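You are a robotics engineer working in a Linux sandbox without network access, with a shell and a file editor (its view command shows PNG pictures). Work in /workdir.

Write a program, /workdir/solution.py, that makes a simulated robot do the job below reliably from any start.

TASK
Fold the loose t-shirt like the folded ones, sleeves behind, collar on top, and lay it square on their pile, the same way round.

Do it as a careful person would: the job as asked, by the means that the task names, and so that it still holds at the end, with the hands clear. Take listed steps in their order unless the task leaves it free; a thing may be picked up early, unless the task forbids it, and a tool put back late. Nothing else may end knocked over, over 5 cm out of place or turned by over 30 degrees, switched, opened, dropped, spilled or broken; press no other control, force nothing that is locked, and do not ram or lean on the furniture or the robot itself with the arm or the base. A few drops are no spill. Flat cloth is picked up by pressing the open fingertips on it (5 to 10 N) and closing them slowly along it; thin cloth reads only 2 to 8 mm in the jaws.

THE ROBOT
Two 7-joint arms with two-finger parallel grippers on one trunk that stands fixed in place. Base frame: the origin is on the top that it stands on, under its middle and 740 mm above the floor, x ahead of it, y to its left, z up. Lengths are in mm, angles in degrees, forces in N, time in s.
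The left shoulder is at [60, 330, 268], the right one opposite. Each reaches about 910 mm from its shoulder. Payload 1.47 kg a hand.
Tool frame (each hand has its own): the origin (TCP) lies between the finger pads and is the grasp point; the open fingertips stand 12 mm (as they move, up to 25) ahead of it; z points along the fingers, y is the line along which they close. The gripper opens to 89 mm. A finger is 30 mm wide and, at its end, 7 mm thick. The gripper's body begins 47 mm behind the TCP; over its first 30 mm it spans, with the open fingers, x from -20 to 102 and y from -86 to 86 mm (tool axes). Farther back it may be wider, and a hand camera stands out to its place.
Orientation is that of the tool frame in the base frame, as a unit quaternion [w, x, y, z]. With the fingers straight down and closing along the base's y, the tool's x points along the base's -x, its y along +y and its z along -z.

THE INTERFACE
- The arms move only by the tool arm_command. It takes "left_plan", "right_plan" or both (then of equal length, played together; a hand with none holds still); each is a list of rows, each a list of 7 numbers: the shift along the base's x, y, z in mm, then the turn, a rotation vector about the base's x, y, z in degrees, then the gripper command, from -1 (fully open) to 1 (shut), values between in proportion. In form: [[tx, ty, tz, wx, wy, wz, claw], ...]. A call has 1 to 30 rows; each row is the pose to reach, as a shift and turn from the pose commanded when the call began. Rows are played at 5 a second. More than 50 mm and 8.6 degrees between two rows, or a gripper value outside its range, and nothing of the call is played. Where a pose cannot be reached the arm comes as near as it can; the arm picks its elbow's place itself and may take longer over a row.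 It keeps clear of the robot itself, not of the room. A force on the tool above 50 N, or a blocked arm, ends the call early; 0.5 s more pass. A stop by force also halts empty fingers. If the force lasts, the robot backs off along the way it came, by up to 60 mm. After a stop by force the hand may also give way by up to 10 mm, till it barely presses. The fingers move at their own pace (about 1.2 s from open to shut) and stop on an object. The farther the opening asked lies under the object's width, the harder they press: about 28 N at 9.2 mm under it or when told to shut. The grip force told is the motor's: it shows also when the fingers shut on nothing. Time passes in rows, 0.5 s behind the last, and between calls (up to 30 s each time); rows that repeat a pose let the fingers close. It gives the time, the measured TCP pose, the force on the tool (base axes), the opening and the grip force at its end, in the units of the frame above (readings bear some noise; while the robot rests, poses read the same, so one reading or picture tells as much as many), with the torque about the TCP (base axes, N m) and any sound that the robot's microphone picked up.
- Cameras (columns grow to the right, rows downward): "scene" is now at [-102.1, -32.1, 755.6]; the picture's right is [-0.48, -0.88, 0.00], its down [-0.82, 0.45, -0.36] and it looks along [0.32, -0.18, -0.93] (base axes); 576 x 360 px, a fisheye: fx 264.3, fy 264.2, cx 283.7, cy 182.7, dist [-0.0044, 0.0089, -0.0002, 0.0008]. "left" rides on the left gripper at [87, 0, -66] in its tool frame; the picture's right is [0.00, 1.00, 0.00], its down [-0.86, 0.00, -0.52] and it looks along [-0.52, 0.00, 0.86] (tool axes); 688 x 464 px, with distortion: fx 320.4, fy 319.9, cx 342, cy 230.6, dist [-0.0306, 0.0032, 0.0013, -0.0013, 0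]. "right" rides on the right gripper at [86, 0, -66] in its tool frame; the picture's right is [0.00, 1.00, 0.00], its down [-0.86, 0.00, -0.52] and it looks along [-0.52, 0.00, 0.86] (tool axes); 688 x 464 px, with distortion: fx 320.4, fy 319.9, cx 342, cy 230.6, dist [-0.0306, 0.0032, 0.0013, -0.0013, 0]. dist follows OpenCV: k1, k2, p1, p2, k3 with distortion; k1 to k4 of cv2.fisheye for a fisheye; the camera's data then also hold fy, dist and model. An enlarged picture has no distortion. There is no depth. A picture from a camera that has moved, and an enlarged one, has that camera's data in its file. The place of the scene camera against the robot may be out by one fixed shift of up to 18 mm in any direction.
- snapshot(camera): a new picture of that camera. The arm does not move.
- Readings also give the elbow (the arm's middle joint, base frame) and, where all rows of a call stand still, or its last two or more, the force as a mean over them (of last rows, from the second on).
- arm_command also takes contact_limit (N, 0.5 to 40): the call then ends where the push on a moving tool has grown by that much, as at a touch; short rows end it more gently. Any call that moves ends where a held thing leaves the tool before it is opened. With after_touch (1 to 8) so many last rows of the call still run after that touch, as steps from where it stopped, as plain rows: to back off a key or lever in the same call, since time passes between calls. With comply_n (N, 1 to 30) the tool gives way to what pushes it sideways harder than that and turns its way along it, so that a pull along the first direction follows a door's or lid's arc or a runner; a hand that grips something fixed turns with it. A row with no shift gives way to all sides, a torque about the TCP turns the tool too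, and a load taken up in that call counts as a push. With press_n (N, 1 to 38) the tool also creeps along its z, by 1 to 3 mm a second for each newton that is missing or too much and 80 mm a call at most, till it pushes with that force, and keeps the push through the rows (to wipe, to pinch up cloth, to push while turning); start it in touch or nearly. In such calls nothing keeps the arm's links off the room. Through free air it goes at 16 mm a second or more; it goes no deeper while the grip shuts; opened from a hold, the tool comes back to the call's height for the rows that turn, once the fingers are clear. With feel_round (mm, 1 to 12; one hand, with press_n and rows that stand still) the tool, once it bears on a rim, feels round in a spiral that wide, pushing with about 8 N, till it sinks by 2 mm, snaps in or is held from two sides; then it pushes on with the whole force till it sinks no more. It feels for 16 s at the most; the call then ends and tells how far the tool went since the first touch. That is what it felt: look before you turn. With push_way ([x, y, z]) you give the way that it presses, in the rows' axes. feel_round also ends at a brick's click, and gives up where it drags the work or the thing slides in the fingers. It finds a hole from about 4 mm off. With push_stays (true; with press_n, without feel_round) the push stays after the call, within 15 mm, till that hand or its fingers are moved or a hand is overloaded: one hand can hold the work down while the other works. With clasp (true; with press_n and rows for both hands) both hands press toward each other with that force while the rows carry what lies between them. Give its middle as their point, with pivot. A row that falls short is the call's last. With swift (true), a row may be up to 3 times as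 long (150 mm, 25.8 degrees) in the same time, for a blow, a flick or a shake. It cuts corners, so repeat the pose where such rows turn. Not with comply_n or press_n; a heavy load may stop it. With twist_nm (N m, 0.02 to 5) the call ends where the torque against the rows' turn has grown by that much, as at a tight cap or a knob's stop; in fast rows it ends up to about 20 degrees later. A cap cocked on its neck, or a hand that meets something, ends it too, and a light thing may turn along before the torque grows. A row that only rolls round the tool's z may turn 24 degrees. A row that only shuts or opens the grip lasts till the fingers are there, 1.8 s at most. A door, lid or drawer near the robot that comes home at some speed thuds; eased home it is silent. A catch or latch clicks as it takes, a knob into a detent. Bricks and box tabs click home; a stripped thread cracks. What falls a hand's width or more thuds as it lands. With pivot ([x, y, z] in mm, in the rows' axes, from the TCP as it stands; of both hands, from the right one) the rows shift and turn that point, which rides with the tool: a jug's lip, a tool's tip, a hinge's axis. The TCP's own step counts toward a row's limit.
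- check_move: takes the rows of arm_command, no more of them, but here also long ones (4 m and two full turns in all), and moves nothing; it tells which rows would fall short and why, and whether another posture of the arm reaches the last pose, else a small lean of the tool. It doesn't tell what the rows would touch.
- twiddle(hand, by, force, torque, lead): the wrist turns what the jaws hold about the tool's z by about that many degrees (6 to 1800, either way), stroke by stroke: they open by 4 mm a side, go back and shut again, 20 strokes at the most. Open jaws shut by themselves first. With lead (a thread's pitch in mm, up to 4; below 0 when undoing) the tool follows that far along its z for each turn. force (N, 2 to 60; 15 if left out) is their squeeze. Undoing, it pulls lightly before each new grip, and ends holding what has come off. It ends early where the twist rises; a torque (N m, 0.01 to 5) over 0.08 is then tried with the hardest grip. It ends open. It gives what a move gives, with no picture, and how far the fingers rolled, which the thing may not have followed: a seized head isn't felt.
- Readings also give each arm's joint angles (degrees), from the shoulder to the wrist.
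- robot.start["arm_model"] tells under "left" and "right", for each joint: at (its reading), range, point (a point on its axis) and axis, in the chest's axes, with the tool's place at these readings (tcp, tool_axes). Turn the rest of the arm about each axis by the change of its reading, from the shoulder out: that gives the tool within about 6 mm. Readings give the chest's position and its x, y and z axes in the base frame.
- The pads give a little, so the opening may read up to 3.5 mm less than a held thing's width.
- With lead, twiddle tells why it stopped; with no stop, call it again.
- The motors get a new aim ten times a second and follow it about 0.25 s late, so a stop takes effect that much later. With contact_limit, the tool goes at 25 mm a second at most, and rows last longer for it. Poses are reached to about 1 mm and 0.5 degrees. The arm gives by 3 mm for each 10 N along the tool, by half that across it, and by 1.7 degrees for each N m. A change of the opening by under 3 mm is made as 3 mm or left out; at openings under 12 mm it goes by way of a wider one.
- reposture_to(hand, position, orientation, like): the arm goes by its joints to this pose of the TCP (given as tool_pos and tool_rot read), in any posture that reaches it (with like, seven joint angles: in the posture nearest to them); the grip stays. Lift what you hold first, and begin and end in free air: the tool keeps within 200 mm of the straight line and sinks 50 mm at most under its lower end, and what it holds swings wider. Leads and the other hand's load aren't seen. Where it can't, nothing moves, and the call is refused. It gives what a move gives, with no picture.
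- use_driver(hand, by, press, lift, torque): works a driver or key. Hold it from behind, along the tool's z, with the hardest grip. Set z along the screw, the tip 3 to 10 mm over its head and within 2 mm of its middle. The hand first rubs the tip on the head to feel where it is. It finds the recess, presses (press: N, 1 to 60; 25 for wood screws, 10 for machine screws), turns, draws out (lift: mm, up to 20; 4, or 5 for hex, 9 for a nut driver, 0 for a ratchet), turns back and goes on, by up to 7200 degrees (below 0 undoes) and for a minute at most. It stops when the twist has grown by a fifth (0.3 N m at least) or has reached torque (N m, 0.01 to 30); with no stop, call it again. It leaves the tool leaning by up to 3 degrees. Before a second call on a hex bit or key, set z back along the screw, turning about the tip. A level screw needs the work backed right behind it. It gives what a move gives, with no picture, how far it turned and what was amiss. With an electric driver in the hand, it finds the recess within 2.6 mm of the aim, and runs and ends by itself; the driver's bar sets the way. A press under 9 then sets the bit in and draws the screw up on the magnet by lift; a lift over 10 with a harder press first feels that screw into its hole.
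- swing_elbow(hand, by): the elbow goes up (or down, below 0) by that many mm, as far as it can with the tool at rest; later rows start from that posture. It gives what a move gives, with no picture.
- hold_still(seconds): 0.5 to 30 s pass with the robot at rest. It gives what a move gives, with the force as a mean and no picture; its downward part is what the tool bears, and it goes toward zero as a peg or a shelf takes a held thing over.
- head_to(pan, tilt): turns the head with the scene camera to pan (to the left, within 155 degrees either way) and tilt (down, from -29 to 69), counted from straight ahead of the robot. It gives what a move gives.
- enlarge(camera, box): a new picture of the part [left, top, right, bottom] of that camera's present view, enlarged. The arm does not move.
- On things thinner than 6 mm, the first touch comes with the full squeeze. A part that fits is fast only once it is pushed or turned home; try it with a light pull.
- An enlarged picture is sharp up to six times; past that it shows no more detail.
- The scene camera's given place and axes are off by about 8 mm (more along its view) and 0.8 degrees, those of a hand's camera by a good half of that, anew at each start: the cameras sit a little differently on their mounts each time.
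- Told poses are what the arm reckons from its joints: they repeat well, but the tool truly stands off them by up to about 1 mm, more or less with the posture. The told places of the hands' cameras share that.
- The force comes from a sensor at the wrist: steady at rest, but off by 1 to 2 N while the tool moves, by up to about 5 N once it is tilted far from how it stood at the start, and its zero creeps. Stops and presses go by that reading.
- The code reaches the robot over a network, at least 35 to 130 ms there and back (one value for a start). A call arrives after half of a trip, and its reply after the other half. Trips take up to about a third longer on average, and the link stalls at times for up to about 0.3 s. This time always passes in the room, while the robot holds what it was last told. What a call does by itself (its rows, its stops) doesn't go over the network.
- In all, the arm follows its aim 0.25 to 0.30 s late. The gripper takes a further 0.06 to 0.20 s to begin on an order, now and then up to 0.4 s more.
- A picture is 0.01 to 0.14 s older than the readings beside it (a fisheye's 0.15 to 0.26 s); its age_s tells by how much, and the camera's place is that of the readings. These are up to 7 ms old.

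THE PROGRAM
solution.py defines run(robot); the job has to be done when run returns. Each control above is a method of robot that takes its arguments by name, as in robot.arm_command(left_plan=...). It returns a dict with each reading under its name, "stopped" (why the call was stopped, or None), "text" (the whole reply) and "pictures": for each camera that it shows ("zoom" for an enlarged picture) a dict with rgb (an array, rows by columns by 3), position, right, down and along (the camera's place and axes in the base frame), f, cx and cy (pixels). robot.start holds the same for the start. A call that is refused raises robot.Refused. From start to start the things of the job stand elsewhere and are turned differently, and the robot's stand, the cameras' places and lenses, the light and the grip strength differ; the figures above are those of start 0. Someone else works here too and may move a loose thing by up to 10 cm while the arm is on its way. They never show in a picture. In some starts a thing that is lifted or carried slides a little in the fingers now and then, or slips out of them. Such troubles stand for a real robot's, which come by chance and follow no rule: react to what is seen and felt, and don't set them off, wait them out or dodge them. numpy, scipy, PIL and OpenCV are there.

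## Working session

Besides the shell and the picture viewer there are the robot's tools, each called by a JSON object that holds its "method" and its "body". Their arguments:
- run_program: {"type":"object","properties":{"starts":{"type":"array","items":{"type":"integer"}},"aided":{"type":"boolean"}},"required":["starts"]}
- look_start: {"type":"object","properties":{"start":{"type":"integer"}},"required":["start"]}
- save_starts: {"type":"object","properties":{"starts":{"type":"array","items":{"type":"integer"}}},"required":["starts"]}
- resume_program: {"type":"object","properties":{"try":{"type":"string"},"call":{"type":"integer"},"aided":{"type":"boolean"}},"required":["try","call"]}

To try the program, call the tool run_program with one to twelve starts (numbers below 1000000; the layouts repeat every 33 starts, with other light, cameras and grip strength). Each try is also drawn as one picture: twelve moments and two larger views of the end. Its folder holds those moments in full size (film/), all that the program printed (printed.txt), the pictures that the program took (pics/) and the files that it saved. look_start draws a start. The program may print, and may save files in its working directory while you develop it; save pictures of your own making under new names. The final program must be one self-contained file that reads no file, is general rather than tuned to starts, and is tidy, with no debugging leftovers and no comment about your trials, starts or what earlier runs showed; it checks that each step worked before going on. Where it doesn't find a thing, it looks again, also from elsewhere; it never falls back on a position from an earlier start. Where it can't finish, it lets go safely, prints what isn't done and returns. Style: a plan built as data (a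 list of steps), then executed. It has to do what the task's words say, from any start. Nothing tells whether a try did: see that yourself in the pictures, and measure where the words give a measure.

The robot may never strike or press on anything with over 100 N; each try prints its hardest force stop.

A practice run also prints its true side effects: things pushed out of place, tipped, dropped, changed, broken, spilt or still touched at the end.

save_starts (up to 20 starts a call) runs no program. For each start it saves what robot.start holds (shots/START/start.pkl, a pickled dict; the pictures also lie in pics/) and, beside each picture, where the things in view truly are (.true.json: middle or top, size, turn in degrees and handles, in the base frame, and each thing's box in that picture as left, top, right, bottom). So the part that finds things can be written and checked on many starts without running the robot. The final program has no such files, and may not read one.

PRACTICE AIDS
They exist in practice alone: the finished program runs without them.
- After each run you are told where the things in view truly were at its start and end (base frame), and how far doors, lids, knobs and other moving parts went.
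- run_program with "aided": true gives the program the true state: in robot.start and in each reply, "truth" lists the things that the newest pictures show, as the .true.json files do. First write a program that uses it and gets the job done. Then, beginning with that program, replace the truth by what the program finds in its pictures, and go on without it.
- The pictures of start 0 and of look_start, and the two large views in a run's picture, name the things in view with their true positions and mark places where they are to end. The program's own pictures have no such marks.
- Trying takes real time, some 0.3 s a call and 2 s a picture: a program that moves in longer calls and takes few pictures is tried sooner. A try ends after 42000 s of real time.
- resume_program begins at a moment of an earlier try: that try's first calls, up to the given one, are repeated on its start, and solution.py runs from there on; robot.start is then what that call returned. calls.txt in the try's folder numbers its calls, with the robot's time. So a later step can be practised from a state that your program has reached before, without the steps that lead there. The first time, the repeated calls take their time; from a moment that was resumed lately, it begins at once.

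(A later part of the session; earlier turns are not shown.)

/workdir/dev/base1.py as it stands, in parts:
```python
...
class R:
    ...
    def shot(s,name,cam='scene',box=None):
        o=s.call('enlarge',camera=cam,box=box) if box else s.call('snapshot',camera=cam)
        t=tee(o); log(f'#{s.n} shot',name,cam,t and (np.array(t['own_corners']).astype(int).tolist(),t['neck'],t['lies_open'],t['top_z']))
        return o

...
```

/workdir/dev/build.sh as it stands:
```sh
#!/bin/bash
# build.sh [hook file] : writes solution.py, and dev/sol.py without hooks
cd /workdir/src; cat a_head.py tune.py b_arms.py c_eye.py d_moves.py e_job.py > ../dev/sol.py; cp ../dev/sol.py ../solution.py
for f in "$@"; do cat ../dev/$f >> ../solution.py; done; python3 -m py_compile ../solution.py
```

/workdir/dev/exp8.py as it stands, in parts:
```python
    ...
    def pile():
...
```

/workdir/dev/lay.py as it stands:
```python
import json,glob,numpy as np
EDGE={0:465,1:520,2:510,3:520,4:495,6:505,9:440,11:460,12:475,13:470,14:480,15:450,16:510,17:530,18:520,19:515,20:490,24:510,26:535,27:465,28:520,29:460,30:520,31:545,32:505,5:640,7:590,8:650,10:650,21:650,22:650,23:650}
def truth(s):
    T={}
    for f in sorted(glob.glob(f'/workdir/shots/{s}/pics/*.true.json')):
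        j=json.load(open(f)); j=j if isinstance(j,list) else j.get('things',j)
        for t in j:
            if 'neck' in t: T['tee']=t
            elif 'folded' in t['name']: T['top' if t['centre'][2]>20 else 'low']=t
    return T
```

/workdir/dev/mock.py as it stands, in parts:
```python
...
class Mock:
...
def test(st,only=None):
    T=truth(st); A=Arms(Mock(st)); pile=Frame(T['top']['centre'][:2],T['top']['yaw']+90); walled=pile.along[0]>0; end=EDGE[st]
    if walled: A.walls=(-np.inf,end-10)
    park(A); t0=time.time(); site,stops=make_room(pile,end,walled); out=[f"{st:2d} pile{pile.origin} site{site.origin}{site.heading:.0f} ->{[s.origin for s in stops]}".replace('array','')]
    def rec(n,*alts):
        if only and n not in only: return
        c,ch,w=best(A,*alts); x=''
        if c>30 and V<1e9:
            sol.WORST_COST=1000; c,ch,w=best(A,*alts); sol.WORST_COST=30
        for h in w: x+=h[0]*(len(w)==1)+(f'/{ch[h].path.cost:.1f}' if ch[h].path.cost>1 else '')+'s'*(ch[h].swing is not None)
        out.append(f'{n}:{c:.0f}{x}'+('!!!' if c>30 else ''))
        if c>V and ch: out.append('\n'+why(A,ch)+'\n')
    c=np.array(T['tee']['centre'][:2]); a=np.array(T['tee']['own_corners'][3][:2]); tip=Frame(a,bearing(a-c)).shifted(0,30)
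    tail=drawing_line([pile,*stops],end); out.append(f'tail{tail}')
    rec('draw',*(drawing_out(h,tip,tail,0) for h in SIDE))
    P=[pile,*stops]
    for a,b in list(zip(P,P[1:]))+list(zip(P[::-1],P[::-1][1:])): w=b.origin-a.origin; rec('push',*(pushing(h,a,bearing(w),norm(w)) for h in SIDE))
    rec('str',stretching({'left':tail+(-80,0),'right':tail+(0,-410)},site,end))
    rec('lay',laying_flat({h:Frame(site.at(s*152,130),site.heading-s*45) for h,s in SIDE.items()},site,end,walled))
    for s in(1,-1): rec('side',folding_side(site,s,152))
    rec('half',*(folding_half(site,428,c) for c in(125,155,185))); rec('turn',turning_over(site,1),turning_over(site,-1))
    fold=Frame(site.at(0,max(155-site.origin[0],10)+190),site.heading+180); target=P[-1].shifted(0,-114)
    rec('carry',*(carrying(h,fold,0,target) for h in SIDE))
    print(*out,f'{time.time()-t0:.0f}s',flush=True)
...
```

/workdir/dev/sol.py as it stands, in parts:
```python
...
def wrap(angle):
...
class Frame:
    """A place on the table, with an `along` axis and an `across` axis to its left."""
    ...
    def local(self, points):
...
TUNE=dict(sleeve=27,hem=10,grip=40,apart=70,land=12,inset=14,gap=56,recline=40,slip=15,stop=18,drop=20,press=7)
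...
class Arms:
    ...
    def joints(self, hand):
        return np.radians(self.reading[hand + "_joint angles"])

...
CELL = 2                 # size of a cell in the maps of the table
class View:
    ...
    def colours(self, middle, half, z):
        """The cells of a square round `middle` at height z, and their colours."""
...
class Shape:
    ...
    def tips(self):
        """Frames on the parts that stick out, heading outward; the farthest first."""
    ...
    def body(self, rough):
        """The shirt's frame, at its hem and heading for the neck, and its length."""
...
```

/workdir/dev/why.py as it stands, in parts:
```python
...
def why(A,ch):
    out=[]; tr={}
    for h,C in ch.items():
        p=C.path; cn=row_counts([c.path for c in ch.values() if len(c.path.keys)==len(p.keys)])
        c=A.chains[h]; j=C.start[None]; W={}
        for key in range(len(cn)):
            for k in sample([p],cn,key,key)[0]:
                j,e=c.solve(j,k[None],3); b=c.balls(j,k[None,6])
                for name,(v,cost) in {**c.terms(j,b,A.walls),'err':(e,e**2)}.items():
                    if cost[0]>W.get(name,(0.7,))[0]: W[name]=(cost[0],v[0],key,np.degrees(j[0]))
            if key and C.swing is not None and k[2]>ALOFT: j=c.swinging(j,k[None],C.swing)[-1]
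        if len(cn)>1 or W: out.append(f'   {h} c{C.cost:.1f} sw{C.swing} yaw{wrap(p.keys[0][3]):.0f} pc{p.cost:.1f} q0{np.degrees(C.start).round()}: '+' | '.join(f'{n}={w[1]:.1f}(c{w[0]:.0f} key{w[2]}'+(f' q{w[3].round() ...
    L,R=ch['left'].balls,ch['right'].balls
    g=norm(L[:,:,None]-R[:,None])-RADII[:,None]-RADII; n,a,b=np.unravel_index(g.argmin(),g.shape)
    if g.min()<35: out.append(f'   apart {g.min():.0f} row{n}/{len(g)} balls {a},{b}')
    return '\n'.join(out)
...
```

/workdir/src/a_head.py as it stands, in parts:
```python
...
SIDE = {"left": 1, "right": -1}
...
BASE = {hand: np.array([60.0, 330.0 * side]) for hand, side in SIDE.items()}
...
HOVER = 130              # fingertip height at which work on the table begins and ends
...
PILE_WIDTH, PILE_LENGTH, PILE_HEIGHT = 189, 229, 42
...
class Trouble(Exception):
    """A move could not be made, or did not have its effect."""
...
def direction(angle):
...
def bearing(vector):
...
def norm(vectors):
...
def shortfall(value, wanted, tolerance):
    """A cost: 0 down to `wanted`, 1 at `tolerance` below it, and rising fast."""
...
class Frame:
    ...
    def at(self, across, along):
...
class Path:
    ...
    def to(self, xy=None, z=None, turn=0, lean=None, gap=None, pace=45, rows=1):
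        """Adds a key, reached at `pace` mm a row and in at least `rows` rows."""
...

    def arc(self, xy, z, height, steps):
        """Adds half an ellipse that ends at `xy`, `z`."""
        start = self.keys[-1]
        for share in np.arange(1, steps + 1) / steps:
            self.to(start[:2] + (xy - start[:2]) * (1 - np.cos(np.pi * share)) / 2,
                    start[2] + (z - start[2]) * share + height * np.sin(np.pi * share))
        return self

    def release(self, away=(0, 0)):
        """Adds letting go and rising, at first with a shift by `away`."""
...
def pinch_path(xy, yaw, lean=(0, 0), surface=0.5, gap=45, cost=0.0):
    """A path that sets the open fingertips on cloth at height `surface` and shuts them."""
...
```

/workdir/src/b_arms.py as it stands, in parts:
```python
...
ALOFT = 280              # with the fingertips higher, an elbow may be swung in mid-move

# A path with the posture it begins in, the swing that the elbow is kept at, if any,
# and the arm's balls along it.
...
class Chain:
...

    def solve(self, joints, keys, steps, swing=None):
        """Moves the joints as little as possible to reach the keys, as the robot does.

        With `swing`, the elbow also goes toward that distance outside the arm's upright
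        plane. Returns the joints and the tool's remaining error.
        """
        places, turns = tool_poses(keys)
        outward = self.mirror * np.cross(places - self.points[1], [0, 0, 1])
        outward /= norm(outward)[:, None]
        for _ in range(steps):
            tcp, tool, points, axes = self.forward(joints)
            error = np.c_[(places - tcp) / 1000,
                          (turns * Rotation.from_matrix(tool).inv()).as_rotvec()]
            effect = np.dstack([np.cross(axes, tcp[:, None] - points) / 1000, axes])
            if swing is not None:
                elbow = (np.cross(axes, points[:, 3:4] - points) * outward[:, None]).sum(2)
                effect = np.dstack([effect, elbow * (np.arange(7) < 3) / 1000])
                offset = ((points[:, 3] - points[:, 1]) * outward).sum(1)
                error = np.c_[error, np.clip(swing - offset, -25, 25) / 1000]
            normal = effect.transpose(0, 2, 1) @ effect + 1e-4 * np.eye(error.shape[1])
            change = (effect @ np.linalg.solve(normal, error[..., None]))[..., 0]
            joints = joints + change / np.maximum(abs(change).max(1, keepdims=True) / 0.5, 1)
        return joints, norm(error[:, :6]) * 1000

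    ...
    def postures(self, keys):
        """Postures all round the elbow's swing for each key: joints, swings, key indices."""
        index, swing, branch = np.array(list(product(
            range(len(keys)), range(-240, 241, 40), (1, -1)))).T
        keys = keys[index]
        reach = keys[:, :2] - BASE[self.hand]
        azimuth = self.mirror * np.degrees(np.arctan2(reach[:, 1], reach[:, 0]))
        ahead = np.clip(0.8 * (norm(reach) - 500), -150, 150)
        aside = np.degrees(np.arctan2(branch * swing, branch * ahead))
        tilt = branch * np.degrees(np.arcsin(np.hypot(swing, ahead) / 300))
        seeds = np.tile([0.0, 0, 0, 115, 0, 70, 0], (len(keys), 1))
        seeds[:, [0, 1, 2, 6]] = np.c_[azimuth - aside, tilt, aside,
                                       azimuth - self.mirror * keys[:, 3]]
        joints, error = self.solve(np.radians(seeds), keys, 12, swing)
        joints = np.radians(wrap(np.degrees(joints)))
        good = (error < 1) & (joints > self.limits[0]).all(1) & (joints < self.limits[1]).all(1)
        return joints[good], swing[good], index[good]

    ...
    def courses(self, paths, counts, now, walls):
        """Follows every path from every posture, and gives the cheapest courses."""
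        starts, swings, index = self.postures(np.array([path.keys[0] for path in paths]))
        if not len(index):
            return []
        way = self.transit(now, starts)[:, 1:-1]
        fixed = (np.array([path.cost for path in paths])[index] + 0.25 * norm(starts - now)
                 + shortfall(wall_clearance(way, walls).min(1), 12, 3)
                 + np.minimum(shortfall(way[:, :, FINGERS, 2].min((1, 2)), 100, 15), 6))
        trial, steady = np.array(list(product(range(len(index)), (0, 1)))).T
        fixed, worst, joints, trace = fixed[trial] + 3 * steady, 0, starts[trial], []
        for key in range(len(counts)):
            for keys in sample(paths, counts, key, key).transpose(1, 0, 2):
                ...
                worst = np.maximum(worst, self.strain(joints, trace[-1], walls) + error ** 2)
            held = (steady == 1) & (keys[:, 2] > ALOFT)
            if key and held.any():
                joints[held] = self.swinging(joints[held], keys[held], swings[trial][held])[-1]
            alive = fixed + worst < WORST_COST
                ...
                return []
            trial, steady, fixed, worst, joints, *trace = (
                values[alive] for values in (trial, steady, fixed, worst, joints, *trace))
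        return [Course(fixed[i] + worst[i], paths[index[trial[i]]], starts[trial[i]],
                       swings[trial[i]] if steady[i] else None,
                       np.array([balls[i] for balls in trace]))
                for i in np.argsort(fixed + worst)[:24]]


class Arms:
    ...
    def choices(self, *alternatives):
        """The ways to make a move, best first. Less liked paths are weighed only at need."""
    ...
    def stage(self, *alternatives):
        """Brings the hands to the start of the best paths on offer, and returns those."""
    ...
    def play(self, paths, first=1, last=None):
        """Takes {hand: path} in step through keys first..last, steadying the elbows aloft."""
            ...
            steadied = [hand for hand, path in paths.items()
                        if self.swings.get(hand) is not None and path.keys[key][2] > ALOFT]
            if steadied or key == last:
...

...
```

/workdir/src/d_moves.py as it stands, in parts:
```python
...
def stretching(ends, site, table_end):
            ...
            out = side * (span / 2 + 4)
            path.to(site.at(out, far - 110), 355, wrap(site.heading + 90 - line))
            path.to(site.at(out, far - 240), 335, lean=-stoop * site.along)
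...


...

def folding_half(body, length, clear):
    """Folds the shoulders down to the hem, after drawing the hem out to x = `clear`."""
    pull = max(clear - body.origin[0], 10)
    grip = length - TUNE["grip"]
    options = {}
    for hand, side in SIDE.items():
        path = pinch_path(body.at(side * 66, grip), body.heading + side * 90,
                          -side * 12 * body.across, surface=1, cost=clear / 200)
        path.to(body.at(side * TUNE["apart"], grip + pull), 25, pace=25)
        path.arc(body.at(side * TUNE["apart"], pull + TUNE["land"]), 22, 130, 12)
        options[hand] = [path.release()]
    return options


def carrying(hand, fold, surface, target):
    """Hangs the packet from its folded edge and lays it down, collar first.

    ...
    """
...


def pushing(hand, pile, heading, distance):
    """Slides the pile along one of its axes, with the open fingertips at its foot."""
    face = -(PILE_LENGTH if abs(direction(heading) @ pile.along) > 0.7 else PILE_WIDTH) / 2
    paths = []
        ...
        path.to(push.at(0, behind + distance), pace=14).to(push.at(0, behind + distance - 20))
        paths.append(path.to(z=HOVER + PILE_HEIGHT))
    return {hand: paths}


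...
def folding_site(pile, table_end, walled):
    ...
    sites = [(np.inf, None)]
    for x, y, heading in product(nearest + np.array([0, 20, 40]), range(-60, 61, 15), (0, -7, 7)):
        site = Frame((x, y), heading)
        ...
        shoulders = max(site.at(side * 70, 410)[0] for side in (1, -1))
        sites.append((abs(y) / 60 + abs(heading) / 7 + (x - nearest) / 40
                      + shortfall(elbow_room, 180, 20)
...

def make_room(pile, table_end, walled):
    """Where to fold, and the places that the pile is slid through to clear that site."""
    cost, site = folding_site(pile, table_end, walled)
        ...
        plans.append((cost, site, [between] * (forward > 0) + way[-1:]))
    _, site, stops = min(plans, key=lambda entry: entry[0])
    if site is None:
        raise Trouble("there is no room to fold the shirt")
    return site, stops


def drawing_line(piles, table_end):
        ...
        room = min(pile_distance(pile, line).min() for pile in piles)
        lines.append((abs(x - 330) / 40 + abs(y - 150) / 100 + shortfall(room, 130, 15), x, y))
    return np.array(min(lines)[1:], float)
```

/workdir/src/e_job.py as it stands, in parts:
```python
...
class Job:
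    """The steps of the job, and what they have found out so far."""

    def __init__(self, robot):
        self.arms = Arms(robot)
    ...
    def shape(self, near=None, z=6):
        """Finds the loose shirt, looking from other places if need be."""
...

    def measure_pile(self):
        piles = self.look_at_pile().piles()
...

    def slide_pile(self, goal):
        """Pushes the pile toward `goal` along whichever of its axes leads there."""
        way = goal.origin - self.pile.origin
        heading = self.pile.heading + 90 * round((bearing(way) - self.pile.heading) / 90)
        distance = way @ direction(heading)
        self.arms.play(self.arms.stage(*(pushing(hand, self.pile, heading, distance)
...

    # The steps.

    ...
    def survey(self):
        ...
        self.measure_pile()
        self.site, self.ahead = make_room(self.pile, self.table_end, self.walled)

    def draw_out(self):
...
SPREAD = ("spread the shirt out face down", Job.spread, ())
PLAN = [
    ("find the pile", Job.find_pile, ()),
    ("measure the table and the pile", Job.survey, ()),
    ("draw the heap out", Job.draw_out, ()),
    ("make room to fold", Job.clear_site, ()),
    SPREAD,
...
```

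```bash
cd /workdir/dev && export OMP_NUM_THREADS=1; (V=8 python3 mock.py 0 1 14 18 26 half; V=8 python3 mock.py 14 29 str;  V=8 python3 mock.py 11 18 lay side; V=8 python3 mock.py 9 15 12 carry; V=8 python3 mock.py 10 23 push) | cut -c1-250
```

```text
 0 pile[274. 341.] site[55.  0.]0 ->[] tail[330. 110.] half:17 
   left c8.6 swNone yaw90 pc0.9 q0[-58.  24.  91. 131. -20.  44. 136.]: sing=0.3(c7 key9 q[-57.  17.  89. 129.  -9.  45. 127.]) | lim=0.6(c5 key19 q[-93.  49. 150. 164. -22.  51. 166.]) | j6=12.9(c3 key16) | err=0.9(c1 key16)
   right c8.4 swNone yaw-90 pc0.9 q0[122. -24. -89. 131. -20.  44. 136.]: sing=0.3(c7 key9 q[123. -17. -91. 129.  -9.  45. 127.]) | lim=0.6(c5 key19 q[ 87. -49. -30. 164. -22.  51. 166.]) | j6=12.8(c3 key16) | err=0.9(c1 key16)
 1s
 1 pile[321. 390.] site[100.   0.]0 ->[] tail[330. 150.] half:11 
   left c5.3 swNone yaw90 pc0.9 q0[ 37.   7.  -9. 123.  17.  46. 106.]: j6=13.4(c3 key16) | err=1.0(c1 key16)
   right c5.4 swNone yaw-90 pc0.9 q0[ 37.   7.  -9. 123.  17.  46. 106.]: j6=13.4(c3 key16) | err=1.0(c1 key16)
 1s
14 pile[259. 145.] site[60.  0.]-7 ->[([299., 142.]), ([311., 322.])] tail[330. -90.] half:35!!! 
   left c4.4 swNone yaw83 pc0.9 q0[ 44.   7. -10. 123.  17.  46. 106.]: j6=14.5(c2 key16)
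   right c30.9 swNone yaw-97 pc0.9 q0[104. -25. -76. 138. -21.  43. 139.]: sing=0.3(c9 key8 q[104. -11. -80. 133.  -0.  43. 121.]) | err=4.5(c20 key8) | lim=0.3(c12 key19 q[ 80. -53. -22. 168. -17.  53. 170.]) | j6=12.4(c3 key16)
 1s
18 pile[275. 258.] site[100. -45.]-7 ->[] tail[330. -10.] half:41!!! 
   left c3.3 swNone yaw83 pc0.9 q0[ 14.  19.  24. 110.   4.  48. 117.]: j6=15.9(c2 key16)
   right c38.0 swNone yaw-97 pc0.9 q0[109. -43. -85. 131. -42.  54. 146.]: lim=-0.2(c35 key16 q[ 80. -36. -51. 181. -52.  23. 178.]) | err=1.1(c1 key19)
 1s
26 pile[295. 279.] site[115. -30.]-7 ->[] tail[330.  50.] half:28 
   left c2.9 swNone yaw83 pc0.9 q0[ 12.  19.  23. 108.   4.  48. 114.]: j6=17.2(c1 key16) | wall=17.9(c1 key19)
   right c25.4 swNone yaw-97 pc0.9 q0[115. -33. -90. 128. -31.  49. 139.]: lim=0.0(c23 key19 q[ 83. -62. -29. 170. -26.  60. 174.]) | j6=17.1(c1 key16)
 0s
14 pile[259. 145.] site[60.  0.]-7 ->[([299., 142.]), ([311., 322.])] tail[330. -90.] str:24 
   left c0.6 swNone yaw-79 pc0.0 q0[ 66.   5.   0. 123.  -0.  52. -13.]: 
   right c23.4 swNone yaw-79 pc1.0 q0[-62. -30.  31. 154.  19.  54.  33.]: err=2.4(c6 key4) | wall=3.2(c22 key5)
 0s
29 pile[216. 169.] site[55.  0.]-7 ->[([345., 187.]), ([328., 306.])] tail[330. -50.] str:27 
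   left c0.4 swNone yaw-79 pc0.0 q0[ 64.  -1.   0. 131.   0.  51. -15.]: 
   right c26.1 swNone yaw101 pc1.0 q0[-138.   61.  121.  153.  -50.   77.  -82.]: wall=4.9(c18 key0) | lim=0.7(c2 key4 q[-124.   47.  164.  128.  -12.   98.  -40.])
 0s
11 pile[271. 268.] site[ 55. -30.]-7 ->[] tail[330.  50.] lay:32s!!! 
   left c0.9 swNone yaw-142 pc0.0 q0[ 57. -33.  -0. 159.  -0.  54. -85.]: 
   right c31.2 sw240 yaw128 pc0.0 q0[-80.  83. 136. 169. -43.  90. -36.]: lim=0.1(c21 key8 q[-80.  93.  85. 181. -74.  86. -28.]) | err=1.0(c1 key4) | own=10.0(c9 key11)
 side:12/2.4 
   left c0.4 swNone yaw-7 pc0.0 q0[ 34.  -4.  -0. 134.  -0.  50.  27.]: 
   right c11.5 swNone yaw-7 pc2.4 q0[ 42.  -1.  36. 131.  16.  52.  75.]: mast=10.3(c9 key13)
 side:2 2s
18 pile[275. 258.] site[100. -45.]-7 ->[] tail[330. -10.] lay:9 
   left c0.7 swNone yaw-142 pc0.0 q0[ 52. -23.  -0. 152.  -0.  51. -90.]: 
   right c7.9 swNone yaw128 pc0.0 q0[-90.  76. 133. 166. -45.  86. -48.]: lim=0.8(c1 key9 q[-89.  67.  99. 179. -56.  66. -48.]) | err=0.9(c1 key11)
 side:1 side:1 1s
 9 pile[166. 545.] site[55.  0.]0 ->[] tail[310. 150.] carry:28ls 
   left c27.6 sw120 yaw-90 pc0.8 q0[137. -25. -81. 131. -30.  57. -16.]: sing=0.3(c6 key4 q[143. -18. -88. 139. -26.  44. -16.]) | lim=0.0(c23 key8 q[  77. -107.  -23.  123.   -3.  177.  -29.])
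 3s
15 pile[169. 523.] site[55.  0.]0 ->[] tail[330. 150.] carry:36l/1.5!!! 
   left c35.8 swNone yaw-90 pc1.5 q0[140. -34. -82. 130. -39.  62. -10.]: wall=-1.1(c33 key10) | lim=-0.1(c28 key12 q[  79. -117.  -68.  116.  -73.  153.  -41.]) | fore=12.7(c5 key12)
 9s
12 pile[167. 511.] site[55.  0.]0 ->[] tail[330. 150.] carry:18l/1.5 
   left c17.6 swNone yaw-90 pc1.5 q0[136. -25. -81. 131. -30.  57. -16.]: sing=0.3(c6 key4 q[143. -18. -88. 140. -26.  44. -16.]) | lim=0.2(c15 key12 q[  85. -113.  -74.  129.  -71.  151.  -50.])
 3s
10 pile[ 285. -226.] site[70. 15.]7 ->[([ 377., -187.]), ([ 424., -297.])] tail[330. 430.] push:234l/1.2!!! 
   left c2.0 swNone yaw23 pc1.2 q0[ 64.  38.  32.  73. -29.  79. 121.]: 
   apart -46 row6/21 balls 25,3
 push:0r push:0r push:2l/1.2 2s
23 pile[ 219. -143.] site[70.  0.]7 ->[([ 315., -115.]), ([ 373., -317.])] tail[530. 430.] push:16l/1.2 
   left c1.7 swNone yaw-164 pc1.2 q0[ 53.  17.  44. 106. -22.  67. -58.]: 
   apart 12 row0/21 balls 17,3
 push:1r push:0r push:0r 1s
```

```bash
cd /workdir && python3 - <<'EOF'
s=open('src/b_arms.py').read()
s=s.replace('''        With `swing`, the elbow also goes toward that distance outside the arm's upright
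        plane. Returns the joints and the tool's remaining error.''','''        With `swing`, the elbow also goes toward that angle (in radians) outward from its
        highest place. Returns the joints and the tool's remaining error.''')
s=s.replace('''        outward = self.mirror * np.cross(places - self.points[1], [0, 0, 1])
        outward /= norm(outward)[:, None]
''','')
s=s.replace('''                elbow = (np.cross(axes, points[:, 3:4] - points) * outward[:, None]).sum(2)
                effect = np.dstack([effect, elbow * (np.arange(7) < 3) / 1000])
                offset = ((points[:, 3] - points[:, 1]) * outward).sum(1)
                error = np.c_[error, np.clip(swing - offset, -25, 25) / 1000]
''','''                angle, rates = self.elbow(points, axes)
                effect = np.dstack([effect, rates])
                error = np.c_[error, np.clip(swing - angle, -0.11, 0.11)]
''')
s=s.replace('''    def solve(self''','''    def elbow(self, points, axes):
        """The elbow's swing about the line from shoulder to wrist, and each joint's part in it."""
        upper, line = points[:, 3] - points[:, 1], points[:, 5] - points[:, 1]
        line *= self.mirror / norm(line)[:, None]
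        outward, tangent = np.cross(line, [0, 0, 1]), np.cross(line, upper)
        angle = np.arctan2((upper * outward).sum(1), (tangent * outward).sum(1))
        rates = (np.cross(axes, upper[:, None]) * tangent[:, None]).sum(2) * (np.arange(7) < 3)
        return angle, rates / norm(tangent)[:, None] ** 2

    def solve(self''')
a=s.index('        index, swing, branch = '); b=s.index('        seeds = np.tile')
s=s[:a]+'''        index, swing, branch = np.array(list(product(
            range(len(keys)), range(-60, 61, 10), (1, -1)))).T
        keys, swing = keys[index], np.radians(swing)
        reach = keys[:, :2] - BASE[self.hand]
        azimuth = self.mirror * np.degrees(np.arctan2(reach[:, 1], reach[:, 0]))
        ahead = np.clip((norm(reach) - 500) / 375, -0.5, 0.5) * np.cos(swing)
        aside = np.degrees(np.arctan2(branch * np.sin(swing), branch * ahead))
        tilt = branch * np.degrees(np.arcsin(np.hypot(np.sin(swing), ahead)))
'''+s[b:]
s=s.replace('''        trial, steady = np.array(list(product(range(len(index)), (0, 1)))).T
        fixed, worst, joints, trace = fixed[trial] + 3 * steady, 0, starts[trial], []
''','''        trial = np.tile(np.arange(len(index)), 3)
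        swings = np.r_[swings * np.nan, swings, swings * 0]
        fixed, worst, joints, trace = fixed[trial] + 3 * np.isfinite(swings), 0, starts[trial], []
''').replace("held = (steady == 1) &","held = np.isfinite(swings) &").replace("swings[trial][held]","swings[held]").replace("trial, steady, fixed","trial, swings, fixed")
s=s.replace('''starts[trial[i]],
                       swings[trial[i]] if steady[i] else None,
''','''starts[trial[i]], swings[i],
''').replace("if self.swings.get(hand) is not None and path.keys[key][2] > ALOFT]","if np.isfinite(self.swings.get(hand, np.nan)) and path.keys[key][2] > ALOFT]")
s=s.replace("is kept at, if any,","is kept at (or NaN),")
open('src/b_arms.py','w').write(s)

s=open('src/a_head.py').read()
s=s.replace('''    def arc(self, xy, z, height, steps):
        """Adds half an ellipse that ends at `xy`, `z`."""''','''    def arc(self, xy, z, height, steps, lean=(0, 0)):
        """Adds half an ellipse that ends at `xy`, `z`, leaning by `lean` more."""''').replace('''height * np.sin(np.pi * share))
''','''height * np.sin(np.pi * share),
                    lean=start[4:6] + np.multiply(lean, share))
''')
open('src/a_head.py','w').write(s)

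s=open('src/d_moves.py').read()
s=s.replace("path.to(site.at(out, far - 110), 355,","path.to(site.at(out, 380 - site.origin[0]), 355,")
a=s.index('def folding_half'); b=s.index('def carrying')
s=s[:a]+'''def folding_half(body, length, clear):
    """Folds the shoulders down to the hem, after drawing the hem out to x = `clear`."""
    pull = max(clear - body.origin[0], 10)
    grip = length - TUNE["grip"]
    options = {hand: [] for hand in SIDE}
    for (hand, side), skew, tilt, stoop in product(SIDE.items(), (0, 15), (12, 5, 19), (0, 15)):
        outward = body.heading + side * (90 - skew)
        path = pinch_path(body.at(side * 66, grip), outward, -tilt * direction(outward), surface=1,
                          cost=clear / 200 + skew / 15 + abs(tilt - 12) / 7 + stoop / 3)
        path.to(body.at(side * TUNE["apart"], grip + pull), 25, pace=25)
        path.arc(body.at(side * TUNE["apart"], pull + TUNE["land"]), 22, 130, 12, -stoop * body.along)
        options[hand].append(path.release())
    return options


'''+s[b:]
s=s.replace('''"""Where to fold, and the places that the pile is slid through to clear that site."""''','''"""Sites to fold at, best first, each with the places that the pile is slid through."""''')
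s=s.replace('''    _, site, stops = min(plans, key=lambda entry: entry[0])
    if site is None:
        raise Trouble("there is no room to fold the shirt")
    return site, stops
''','''    return [(site, stops) for _, site, stops in sorted(plans, key=lambda plan: plan[0]) if site]
''')
s=s.replace("sites.append((abs(y) / 60 + abs(heading) / 7 + (x - nearest) / 40","sites.append(((y / 30) ** 2 + (heading / 5) ** 2 + (x - nearest) / 40").replace("(0, -7, 7)):","(0, -5, 5)):")
s=s.replace('''        lines.append((abs(x - 330) / 40 + abs(y - 150) / 100 + shortfall(room, 130, 15), x, y))''','''        reach = min(norm(line - base).min() for base in BASE.values())
        lines.append((abs(x - 330) / 40 + abs(y - 150) / 100 + shortfall(room, 130, 15)
                      + shortfall(reach, 300, 25), x, y))''')
open('src/d_moves.py','w').write(s)

s=open('src/e_job.py').read()
s=s.replace('''        self.site, self.ahead = make_room(self.pile, self.table_end, self.walled)
''','''
    def choose_site(self):
        for self.site, self.ahead in make_room(self.pile, self.table_end, self.walled):
            places = [self.pile, *self.ahead]
            if all(self.arms.choices(*sliding(one, other)) and self.arms.choices(*sliding(other, one))
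                   for one, other in zip(places, self.ahead)):
                return
        raise Trouble("there is no room to fold the shirt")
''')
a=s.index('    def slide_pile'); b=s.index('    # The steps.')
s=s[:a]+'''    def slide_pile(self, goal):
        self.arms.play(self.arms.stage(*sliding(self.pile, goal)))
        self.pile = goal

'''+s[b:]
s=s.replace('''    ("draw the heap out"''','''    ("choose where to fold", Job.choose_site, ()),
    ("draw the heap out"''')
open('src/e_job.py','w').write(s)
s=open('src/d_moves.py').read()
a=s.index('def pushing'); b=s.index('    face = -(PILE')
s=s[:a]+'''def sliding(pile, goal):
    """For each hand: pushes the pile at its foot, along the axis that leads to `goal`."""
    way = goal.origin - pile.origin
    heading = pile.heading + 90 * round((bearing(way) - pile.heading) / 90)
    distance = way @ direction(heading)
'''+s[b:]
s=s.replace('''        paths.append(path.to(z=HOVER + PILE_HEIGHT))
    return {hand: paths}''','''        paths.append(path.to(z=HOVER + PILE_HEIGHT))
    return [{hand: paths} for hand in SIDE]''')
open('src/d_moves.py','w').write(s)
s=open('dev/mock.py').read()
s=s.replace("site,stops=make_room(pile,end,walled);","site,stops=next((a,b) for a,b in make_room(pile,end,walled) if all(A.choices(*sliding(p,q)) and A.choices(*sliding(q,p)) for p,q in zip([pile,*b],b)));")
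s=s.replace("w=b.origin-a.origin; rec('push',*(pushing(h,a,bearing(w),norm(w)) for h in SIDE))","rec('push',*sliding(a,b))")
open('dev/mock.py','w').write(s)
s=open('dev/why.py').read()
s=s.replace("C.swing is not None","np.isfinite(C.swing)").replace("sw{C.swing}","sw{np.degrees(C.swing):.0f}")
open('dev/why.py','w').write(s)
EOF
sed -i "s/(ch\[h\].swing is not None)/int(np.isfinite(ch[h].swing))/" dev/mock.py
time bash dev/all.sh | sed 's/pile\[[^]]*\] //; s/\.//g; s/  */ /g'
```

```text
 0 site[55 0]0 ->[] tail[350 130] draw:1l str:2 lay:3 side:7/24 side:7/24 half:7/19/19 turn:1 carry:2l 6s
 1 site[100 0]0 ->[] tail[370 150] draw:2r str:2 lay:2 side:1 side:1 half:6/19/19 turn:1 carry:2l 5s
 2 site[ 90 -15]0 ->[([351, 170]), ([323, 317])] tail[370 -70] draw:4r/30 push:1r push:0l push:1l push:0l str:3 lay:2 side:1 side:1 half:6/19/19 turn:2 carry:1l 8s
 3 site[100 0]0 ->[([326, 177]), ([303, 325])] tail[370 -50] draw:1r push:3r push:0l push:1l push:0l str:2 lay:1 side:1 side:1 half:6/19/19 turn:1 carry:1l 7s
 4 site[75 0]0 ->[] tail[370 150] draw:1l str:2 lay:2 side:1 side:1 half:6/19/19 turn:1 carry:1l 5s
 5 site[70 30]5 ->[] tail[370 350] draw:0l str:1 lay:6 side:1 side:3/24 half:4 turn:2 carry:8r/75 13s
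 6 site[ 85 -15]0 ->[([320, 120]), ([320, 330])] tail[ 370 -110] draw:1r push:6r/43 push:0l push:1l push:0l str:2 lay:2 side:1 side:1 half:6/19/19 turn:2 carry:1l 9s
 7 site[70 0]0 ->[] tail[370 150] draw:1l str:1 lay:1 side:4 side:4 half:18 turn:1 carry:0r 7s
 8 site[70 0]0 ->[([ 321, -162]), ([ 327, -341])] tail[530 430] draw:2l push:4l push:0r push:0r push:0r str:1 lay:1 side:4 side:4 half:4/16 turn:1 carry:8r/75 15s
 9 site[55 0]0 ->[] tail[310 190] draw:9l/56 str:10 lay:4 side:7/24 side:7/24 half:7/19/19 turn:1 carry:inf!!! 11s
10 site[90 60]5 ->[([ 308, -281])] tail[370 430] draw:0l push:0r push:0r str:1 lay:15/30 side:1 side:1 half:6/18/18 turn:2 carry:8r/75 21s
11 site[ 55 -45]-5 ->[] tail[330 50] draw:13r/56 str:5 lay:inf!!! side:16/24 side:2 half:8/19/29 turn:6 carry:1l 9s
12 site[55 0]0 ->[] tail[350 190] draw:2r str:2 lay:4 side:7/24 side:7/24 half:7/19/19 turn:1 carry:26l/15 9s
13 site[55 0]0 ->[] tail[350 190] draw:8l/30 str:2 lay:4 side:7/24 side:7/24 half:7/19/19 turn:1 carry:28l/15s 10s
14 site[60 0]-5 ->[([299, 142]), ([311, 322])] tail[350 -90] draw:1r push:1r push:1l push:1l push:0l str:5s lay:7/30 side:4/24 side:4/24 half:6/19/19 turn:2 carry:4l 9s
15 site[55 0]0 ->[] tail[330 190] draw:2r str:3 lay:6/30 side:7/24 side:7/24 half:7/19/19 turn:1 carry:inf!!! 10s
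16 site[90 0]0 ->[] tail[370 150] draw:1l str:2 lay:2 side:1 side:1 half:6/19/19 turn:1 carry:1l 5s
17 site[110 -30]-5 ->[([347, 307])] tail[370 -30] draw:4r/30 push:0l push:0l str:4s lay:2 side:1 side:1 half:7/19/19 turn:2 carry:1l 6s
18 site[120 -45]-5 ->[] tail[370 -10] draw:2r str:4 lay:6/30 side:1 side:1 half:7/19/19 turn:2 carry:2l 6s
19 site[95 0]0 ->[] tail[370 150] draw:2r str:2 lay:2 side:1 side:1 half:6/19/19 turn:1 carry:1l 5s
20 site[70 0]0 ->[] tail[370 150] draw:6r/40 str:2 lay:5/30 side:4 side:4 half:7/19/19 turn:1 carry:6l 6s
21 site[70 15]5 ->[([333, -58]), ([ 455, -299])] tail[530 430] draw:1l push:6l/12 push:0r push:0r push:0l str:1 lay:2 side:1 side:3/24 half:4 turn:1 carry:5r/33 10s
22 site[70 0]0 ->[] tail[350 210] draw:0l str:1 lay:1 side:4 side:4 half:4/16 turn:1 carry:8r/75 14s
23 site[70 15]5 ->[([ 315, -115]), ([ 373, -317])] tail[530 430] draw:1l push:20l push:0r push:0r push:0r str:1 lay:2 side:1 side:3/24 half:4 turn:1 carry:5r/50 17s
24 site[90 0]-5 ->[] tail[370 90] draw:2r str:2 lay:2 side:1 side:1 half:6/19/19 turn:1 carry:2l 6s
26 site[115 0]0 ->[([296, 339])] tail[370 50] draw:5r/40 push:0l push:0l str:3 lay:1 side:1 side:1 half:6/19/19 turn:1 carry:1l 7s
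27 site[ 55 -30]-5 ->[([332, 234]), ([311, 290])] tail[350 -10] draw:1r push:2r push:0l push:1l push:0l str:6s lay:18/30 side:14/24 side:2 half:7/19/19 turn:3 carry:1l 8s
28 site[100 -15]-5 ->[([272, 58]), ([342, 318])] tail[ 330 -110] draw:5r push:6r/43 push:0l push:2l push:0l str:5s lay:3 side:1 side:1 half:7/19/19 turn:1 carry:1l 9s
29 site[ 55 -15]-5 ->[([345, 187]), ([328, 306])] tail[330 -50] draw:1r push:2r push:0l push:1l push:0l str:6s lay:11 side:11/24 side:4/24 half:7/19/19 turn:1 carry:1l 9s
30 site[100 0]0 ->[] tail[370 150] draw:1l str:2 lay:2 side:1 side:1 half:6/19/19 turn:1 carry:2l 6s
31 site[115 -30]0 ->[([277, 135]), ([305, 313])] tail[ 370 -110] draw:1r push:1r push:0l push:1l push:0l str:2 lay:2 side:1 side:1 half:7/18/18 turn:2 carry:2l 7s
32 site[ 85 -30]-5 ->[([303, 140]), ([364, 309])] tail[ 370 -110] draw:1r push:16r/12 push:0l push:0l push:0l str:3 lay:9 side:1 side:1 half:7/19/19 turn:1 carry:1l 9s
real	2m33.469s
user	4m39.299s
sys	0m1.316s
```

```bash
cd /workdir && cat dev/which.py; cat > dev/hook.py <<'EOF'

# ================================================================ development hooks
import time as _time, traceback as _tb, sys as _sys, builtins as _bi
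np.set_printoptions(precision=1, suppress=True, linewidth=250)
_LOG = open('log.txt', 'w'); _T0 = _time.time(); G = dict(n=0, truth={}, t=0, maps=0, job=None)
def log(*a): _bi.print(*a, file=_LOG, flush=True)
def print(*a): log('PRINT', *a); _bi.print(*a)
class _R:
    def __init__(s, r): s._r = r; s.start = r.start; s.Refused = r.Refused; s.note(r.start)
    def note(s, o):
        for t in o.get('truth', []):
            if 'neck' in t: G['truth']['tee'] = t
            elif 'folded' in t['name']: G['truth']['top' if t['centre'][2] > 20 else 'low'] = t
    def __getattr__(s, name):
        def f(**k):
            t = _time.time(); G['n'] += 1
            try: o = getattr(s._r, name)(**k)
            except s.Refused as e: log(f"  #{G['n']} {name} REFUSED", str(e)[:200]); raise
            s.note(o); G['t'] = o.get('time', G['t'])
            hs = [h for h in SIDE if h + '_plan' in k or k.get('hand') == h]
            if hs: log(f"  #{G['n']} {name[:4]} r{_time.time()-t:.0f} t{G['t']}", *[f"{h[0]}{np.round(o[h+'_tool_pos']).astype(int).tolist()} F{o[h+'_force']} g{o[h+'_finger_gap']} q{np.round(o[h+'_joint angles']).astype(int).tolist()}".replace(', ', ',') for h in hs],
                       *(['DQ%.0f' % abs(np.subtract(k['like'], o[hs[0] + '_joint angles'])).max()] if 'like' in k and abs(np.subtract(k['like'], o[hs[0] + '_joint angles'])).max() > 6 else []), ('STOP ' + o['stopped'][:120]) if o.get('stopped') else '')
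            return o
        return f
def _wrapm(cls, name, after=None, before=None):
    old = getattr(cls, name)
    def new(self, *a, **k):
        if before: before(self, *a, **k)
        r = old(self, *a, **k)
        if after: after(self, r, *a, **k)
        return r
    setattr(cls, name, new)
Frame.__repr__ = lambda f: f"F({f.origin[0]:.1f},{f.origin[1]:.1f},{f.heading:.1f})"
def _ch(self, r, *a):
    who = [f.name for f in _tb.extract_stack()[:-2] if f.name not in ('new', 'run', 'stage', 'grip', 'handle', '<module>', '<genexpr>', '_step')][-2:]
    log(' plan', *who, 'NONE' if not r else f"cost {r[0][0]:.1f} " + ' '.join(f"{h[0]}:pc{r[0][1][h].path.cost:.1f},sw{np.degrees(r[0][1][h].swing):.0f},k{np.round(r[0][1][h].path.keys[0][:6]).astype(int).tolist()}" for h in r[0][2]))
_wrapm(Arms, 'choices', _ch)
def savemap(view, tag, z, mid=(300, 0), half=330, pts=None):
    cells, col = view.colours(np.array(mid, float), half, z)
    im = np.clip(col * 200 / max(np.percentile(col, 85), 30), 0, 255).astype(np.uint8)[::-1, ::-1, ::-1].copy()
    if pts is not None:
        m = np.zeros(im.shape[:2], np.uint8); ij = ((cells[-1, -1] - pts) / CELL).round().astype(int); ok = ((ij >= 0) & (ij < len(m))).all(1); m[ij[ok, 0], ij[ok, 1]] = 1
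        m = cv2.morphologyEx(m, cv2.MORPH_CLOSE, np.ones((2, 2)))
        cv2.drawContours(im, cv2.findContours(m, cv2.RETR_EXTERNAL, cv2.CHAIN_APPROX_NONE)[0], -1, (0, 255, 0), 1)
    G['maps'] += 1; cv2.imwrite(f"m{G['maps']:02d}_{G['n']}_{tag}.png", im)
def _sh(self, r, view, pile, end, z):
    t = G['truth'].get('tee')
    log(f" SHAPE m{G['maps']+1} #{G['n']} mid{self.middle} area{len(self.points)*4} up{self.face_up} whole{self.whole}", t and (np.array(t['own_corners']).astype(int).tolist(), t['neck'], t['lies_open'], t['top_z']))
    savemap(view, G.get('step', ''), z, (300, np.clip(self.middle[1], -150, 150)), pts=self.points)
_wrapm(Shape, '__init__', _sh)
def true_pile():
    t = G['truth'].get('top'); return t and Frame(t['centre'][:2], t['yaw'] + 90)
def _mp(self, r):
    t = true_pile(); log(' PILE', self.pile, t and f"err {np.array(t.local(self.pile.origin))} {wrap(self.pile.heading-t.heading):.1f}")
_wrapm(Job, 'measure_pile', _mp)
class _Stop(Exception): pass
def _mk(name, f):
    def _step(job, *a):
        G['job'] = job; G['step'] = f.__name__
        if f.__name__ == G.get('stop'): raise _Stop
        log(f"STEP {name} #{G['n']} t{G['t']} real{_time.time()-_T0:.0f}"); f(job, *a)
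        log(' STATE', dict(hand=job.eye.hand, error=job.eye.error.round(2).tolist(), **{k: v for k, v in vars(job).items() if k not in ('arms', 'eye', 'seen')}))
    _step.__name__ = f.__name__
    return _step
_run = run
def run(robot):
    global SPREAD
    r = _R(robot)
    if 'setup' in globals(): setup(r)
    for i, (n, f, a) in enumerate(PLAN):
        was = PLAN[i] is SPREAD; PLAN[i] = (n, _mk(n, f), a)
        if was: SPREAD = PLAN[i]
    try: _run(r)
    except _Stop: pass
    except Exception: log(_tb.format_exc()); _bi.print(_tb.format_exc()[-400:])
    log(f"END t{G['t']} real{_time.time()-_T0:.0f}", G['truth'])
EOF
cat > dev/h_see.py <<'EOF'
def setup(r):
    def heap(job):
        s=job.shape(); log(' TIPS',s.tips())
    PLAN.insert(3,('heap',heap,())); G['stop']='draw_out'
EOF
bash dev/build.sh hook.py h_see.py
```

```text
import pickle,glob
d={}
for f in glob.glob('/workdir/shots/*/start.pkl'):
    s=pickle.load(open(f,'rb')); d[int(f.split('/')[-2])]=s['left_tool_pos']+s['head pan, tilt']
print('STARTS=',d)
print("def which(robot):\n    v=np.array(robot.start['left_tool_pos']+robot.start['head pan, tilt']); return min(STARTS,key=lambda k:np.abs(v-STARTS[k]).sum())")
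```

{"method": "run_program", "body": {"starts": [7,21,9,28,19,5], "aided": true}}

```text
start 7: the program ran to its end; ended at 52 s after 37 calls; force stops 0; side effects: none; picture: runs/014_start7/film.png
truly, at the start (base frame, mm): embroidered red t-shirt middle [167.0, -159.0, 26.0], its own corners (two of the hem, then the upper outer ends) [[183.0, -170.0, 1.0], [164.0, -106.0, 1.0], [151.0, -66.0, 5.0], [213.0, -247.0, 1.0]], the middle of its top edge [195.0, -48.0, 1.0], 24% lying open; folded red t-shirt middle [106.0, -542.0, 31.0], turned -91.0 degrees; folded red t-shirt middle [104.0, -540.0, 10.0], turned -94.0 degrees
truly, at the end (base frame, mm): embroidered red t-shirt middle [167.0, -159.0, 26.0], its own corners (two of the hem, then the upper outer ends) [[183.0, -170.0, 1.0], [164.0, -106.0, 1.0], [151.0, -66.0, 5.0], [213.0, -247.0, 1.0]], the middle of its top edge [195.0, -48.0, 1.0], 24% lying open

start 21: the program ran to its end; ended at 43 s after 30 calls; force stops 0; side effects: none; picture: runs/014_start21/film.png
truly, at the start (base frame, mm): embroidered red t-shirt middle [169.0, 118.0, 26.0], its own corners (two of the hem, then the upper outer ends) [[188.0, 115.0, 1.0], [143.0, 164.0, 1.0], [114.0, 195.0, 5.0], [249.0, 59.0, 1.0]], the middle of its top edge [146.0, 230.0, 1.0], 24% lying open; folded red t-shirt middle [217.0, -117.0, 31.0], turned -63.0 degrees; folded red t-shirt middle [214.0, -118.0, 10.0], turned -66.0 degrees
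truly, at the end (base frame, mm): embroidered red t-shirt middle [169.0, 118.0, 26.0], its own corners (two of the hem, then the upper outer ends) [[188.0, 115.0, 1.0], [143.0, 164.0, 1.0], [114.0, 195.0, 5.0], [249.0, 59.0, 1.0]], the middle of its top edge [146.0, 230.0, 1.0], 24% lying open

start 9: the program ran to its end; ended at 34 s after 21 calls; force stops 0; side effects: none; picture: runs/014_start9/film.png
truly, at the start (base frame, mm): embroidered red t-shirt middle [182.0, 151.0, 26.0], its own corners (two of the hem, then the upper outer ends) [[163.0, 155.0, 1.0], [204.0, 102.0, 1.0], [230.0, 69.0, 5.0], [107.0, 216.0, 1.0]], the middle of its top edge [196.0, 37.0, 1.0], 24% lying open; folded red t-shirt middle [166.0, 545.0, 31.0], turned 67.0 degrees; folded red t-shirt middle [168.0, 537.0, 10.0], turned 65.0 degrees
truly, at the end (base frame, mm): embroidered red t-shirt middle [182.0, 151.0, 26.0], its own corners (two of the hem, then the upper outer ends) [[163.0, 155.0, 1.0], [204.0, 102.0, 1.0], [230.0, 69.0, 5.0], [107.0, 216.0, 1.0]], the middle of its top edge [196.0, 37.0, 1.0], 24% lying open

start 28: the program ran to its end; ended at 33 s after 21 calls; force stops 0; side effects: none; picture: runs/014_start28/film.png
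truly, at the start (base frame, mm): embroidered red t-shirt middle [331.0, -175.0, 26.0], its own corners (two of the hem, then the upper outer ends) [[313.0, -170.0, 1.0], [350.0, -225.0, 1.0], [374.0, -260.0, 5.0], [261.0, -105.0, 1.0]], the middle of its top edge [338.0, -290.0, 1.0], 24% lying open; folded red t-shirt middle [233.0, 68.0, 31.0], turned 75.0 degrees; folded red t-shirt middle [235.0, 65.0, 10.0], turned 72.0 degrees
truly, at the end (base frame, mm): embroidered red t-shirt middle [331.0, -175.0, 26.0], its own corners (two of the hem, then the upper outer ends) [[313.0, -170.0, 1.0], [350.0, -225.0, 1.0], [374.0, -260.0, 5.0], [261.0, -105.0, 1.0]], the middle of its top edge [338.0, -290.0, 1.0], 24% lying open

start 19: the program ran to its end; ended at 43 s after 30 calls; force stops 0; side effects: none; picture: runs/014_start19/film.png
truly, at the start (base frame, mm): embroidered red t-shirt middle [249.0, 126.0, 26.0], its own corners (two of the hem, then the upper outer ends) [[236.0, 139.0, 1.0], [243.0, 73.0, 1.0], [248.0, 31.0, 5.0], [219.0, 220.0, 1.0]], the middle of its top edge [202.0, 21.0, 1.0], 24% lying open; folded red t-shirt middle [252.0, 482.0, 31.0], turned 85.0 degrees; folded red t-shirt middle [254.0, 484.0, 10.0], turned 82.0 degrees
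truly, at the end (base frame, mm): embroidered red t-shirt middle [249.0, 126.0, 26.0], its own corners (two of the hem, then the upper outer ends) [[236.0, 139.0, 1.0], [243.0, 73.0, 1.0], [248.0, 31.0, 5.0], [219.0, 220.0, 1.0]], the middle of its top edge [202.0, 21.0, 1.0], 24% lying open

start 5: the program ran to its end; ended at 45 s after 33 calls; force stops 0; side effects: none; picture: runs/014_start5/film.png
truly, at the start (base frame, mm): embroidered red t-shirt middle [197.0, 46.0, 26.0], its own corners (two of the hem, then the upper outer ends) [[215.0, 42.0, 1.0], [173.0, 94.0, 1.0], [146.0, 126.0, 5.0], [273.0, -17.0, 1.0]], the middle of its top edge [179.0, 160.0, 1.0], 24% lying open; folded red t-shirt middle [275.0, -282.0, 31.0], turned -93.0 degrees; folded red t-shirt middle [273.0, -282.0, 10.0], turned -96.0 degrees
truly, at the end (base frame, mm): embroidered red t-shirt middle [197.0, 46.0, 26.0], its own corners (two of the hem, then the upper outer ends) [[215.0, 42.0, 1.0], [173.0, 94.0, 1.0], [146.0, 126.0, 5.0], [273.0, -17.0, 1.0]], the middle of its top edge [179.0, 160.0, 1.0], 24% lying open
```

```bash
cd /workdir/runs && for s in 7 21 9 28 19 5; do echo == $s; grep -E "PILE|REFUSED|DQ|STOP|NONE|TIPS|PRINT|^END" 014_start$s/log.txt | cut -c1-150; grep STATE 014_start$s/log.txt | tail -1 | cut -c1-260; done; python3 ../dev/mont.py a 6 300 014_start*/m0*.png
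```

```text
== 7
  #14 reposture_to REFUSED it found no way there; nothing moved
  #16 reposture_to REFUSED it found no way there; nothing moved
 PILE F(106.1,-539.6,-1.2) err [2.4 0.1] -0.2
 TIPS [F(164.5,-17.4,87.8), F(232.5,-279.4,-58.5), F(82.5,-241.4,-133.1)]
END t51.8 real38 {'tee': {'name': 'embroidered red t-shirt', 'centre': [167.0, -159.0, 26.0], 'corners': [[87.0, -220.0, 31.0], [241.0, -272.0, 7.0], 
 STATE {'hand': 'right', 'error': [0.34, -1.02, -5.7, 0.07, 0.31, -0.05], 'table_end': np.float64(592.0), 'walled': np.True_, 'pile': F(106.1,-539.6,-1.2), 'ahead': [], 'behind': [], 'site': F(70.0,0.0,0.0), 'body': None, 'hangs': 0}
== 21
  #2 repo r2 t6.5 l[239,200,470] F[0.4,-0.1,0.2] g88.7 q[87,-55,-10,119,-29,109,69] DQ6 
 PILE F(215.8,-116.3,27.6) err [ 1.2 -0.7] 0.6
 TIPS [F(281.2,45.3,-32.0), F(105.2,241.3,114.9), F(51.2,113.3,-176.5)]
END t42.7 real34 {'tee': {'name': 'embroidered red t-shirt', 'centre': [169.0, 118.0, 26.0], 'corners': [[124.0, 28.0, 31.0], [285.0, 48.0, 7.0], [181
 STATE {'hand': 'right', 'error': [-4.09, -0.65, -3.19, 0.13, -0.54, 0.08], 'table_end': np.float64(618.0), 'walled': np.True_, 'pile': F(215.8,-116.3,27.6), 'ahead': [F(331.0,-56.0,27.6), F(456.1,-295.3,27.6)], 'behind': [], 'site': F(70.0,15.0,5.0), 'body': 
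== 9
  #14 repo r3 t23.7 l[230,638,430] F[0.4,-0.2,0.1] g89.0 q[-96,-14,19,96,19,109,-129] DQ8 
 PILE F(165.8,543.2,158.1) err [ 1.7 -0.5] 1.1
 TIPS [F(233.2,21.7,-69.1), F(71.2,237.7,143.1), F(293.2,131.7,-11.4)]
END t33.9 real26 {'tee': {'name': 'embroidered red t-shirt', 'centre': [182.0, 151.0, 26.0], 'corners': [[235.0, 237.0, 31.0], [72.0, 230.0, 7.0], [16
 STATE {'hand': 'left', 'error': [0.66, -2.24, -10.38, -0.13, -0.15, 0.23], 'table_end': np.float64(452.0), 'walled': np.False_, 'pile': F(165.8,543.2,158.1), 'ahead': [], 'behind': [], 'site': F(55.0,0.0,0.0), 'body': None, 'hangs': 0}
== 28
 PILE F(232.6,66.7,165.5) err [1.3 0.1] 0.5
 TIPS [F(228.7,-89.0,138.8), F(376.7,-311.0,-72.2), F(446.7,-199.0,-8.5)]
END t33.3 real27 {'tee': {'name': 'embroidered red t-shirt', 'centre': [331.0, -175.0, 26.0], 'corners': [[389.0, -93.0, 31.0], [227.0, -90.0, 7.0], [
 STATE {'hand': 'left', 'error': [1.02, 2.67, -8.04, -0.27, 0.07, -0.07], 'table_end': np.float64(504.0), 'walled': np.False_, 'pile': F(232.6,66.7,165.5), 'ahead': [F(271.3,56.7,165.5), F(338.8,318.2,165.5)], 'behind': [], 'site': F(84.0,-15.0,-5.0), 'body': 
== 19
 PILE F(250.4,482.0,175.6) err [0.1 1.6] 0.6
 TIPS [F(226.5,-10.4,-100.5), F(202.5,257.6,110.7), F(338.5,55.6,-39.5)]
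END t42.6 real31 {'tee': {'name': 'embroidered red t-shirt', 'centre': [249.0, 126.0, 26.0], 'corners': [[196.0, 250.0, 7.0], [173.0, 40.0, 8.0], [336
 STATE {'hand': 'left', 'error': [6.08, 3.24, -1.06, 0.25, 0.15, -0.07], 'table_end': np.float64(504.0), 'walled': np.False_, 'pile': F(250.4,482.0,175.6), 'ahead': [], 'behind': [], 'site': F(84.0,0.0,0.0), 'body': None, 'hangs': 0}
== 5
 PILE F(275.3,-280.0,-2.8) err [2.1 0.2] 0.2
 TIPS [F(305.4,-34.0,-35.0), F(139.4,172.0,112.1), F(81.4,58.0,174.1)]
END t45.3 real34 {'tee': {'name': 'embroidered red t-shirt', 'centre': [197.0, 46.0, 26.0], 'corners': [[146.0, -41.0, 31.0], [308.0, -29.0, 7.0], [21
 STATE {'hand': 'right', 'error': [-1.57, -0.49, 1.03, -0.11, -0.09, 0.11], 'table_end': np.float64(642.0), 'walled': np.True_, 'pile': F(275.3,-280.0,-2.8), 'ahead': [], 'behind': [], 'site': F(70.0,30.0,5.0), 'body': None, 'hangs': 0}
```

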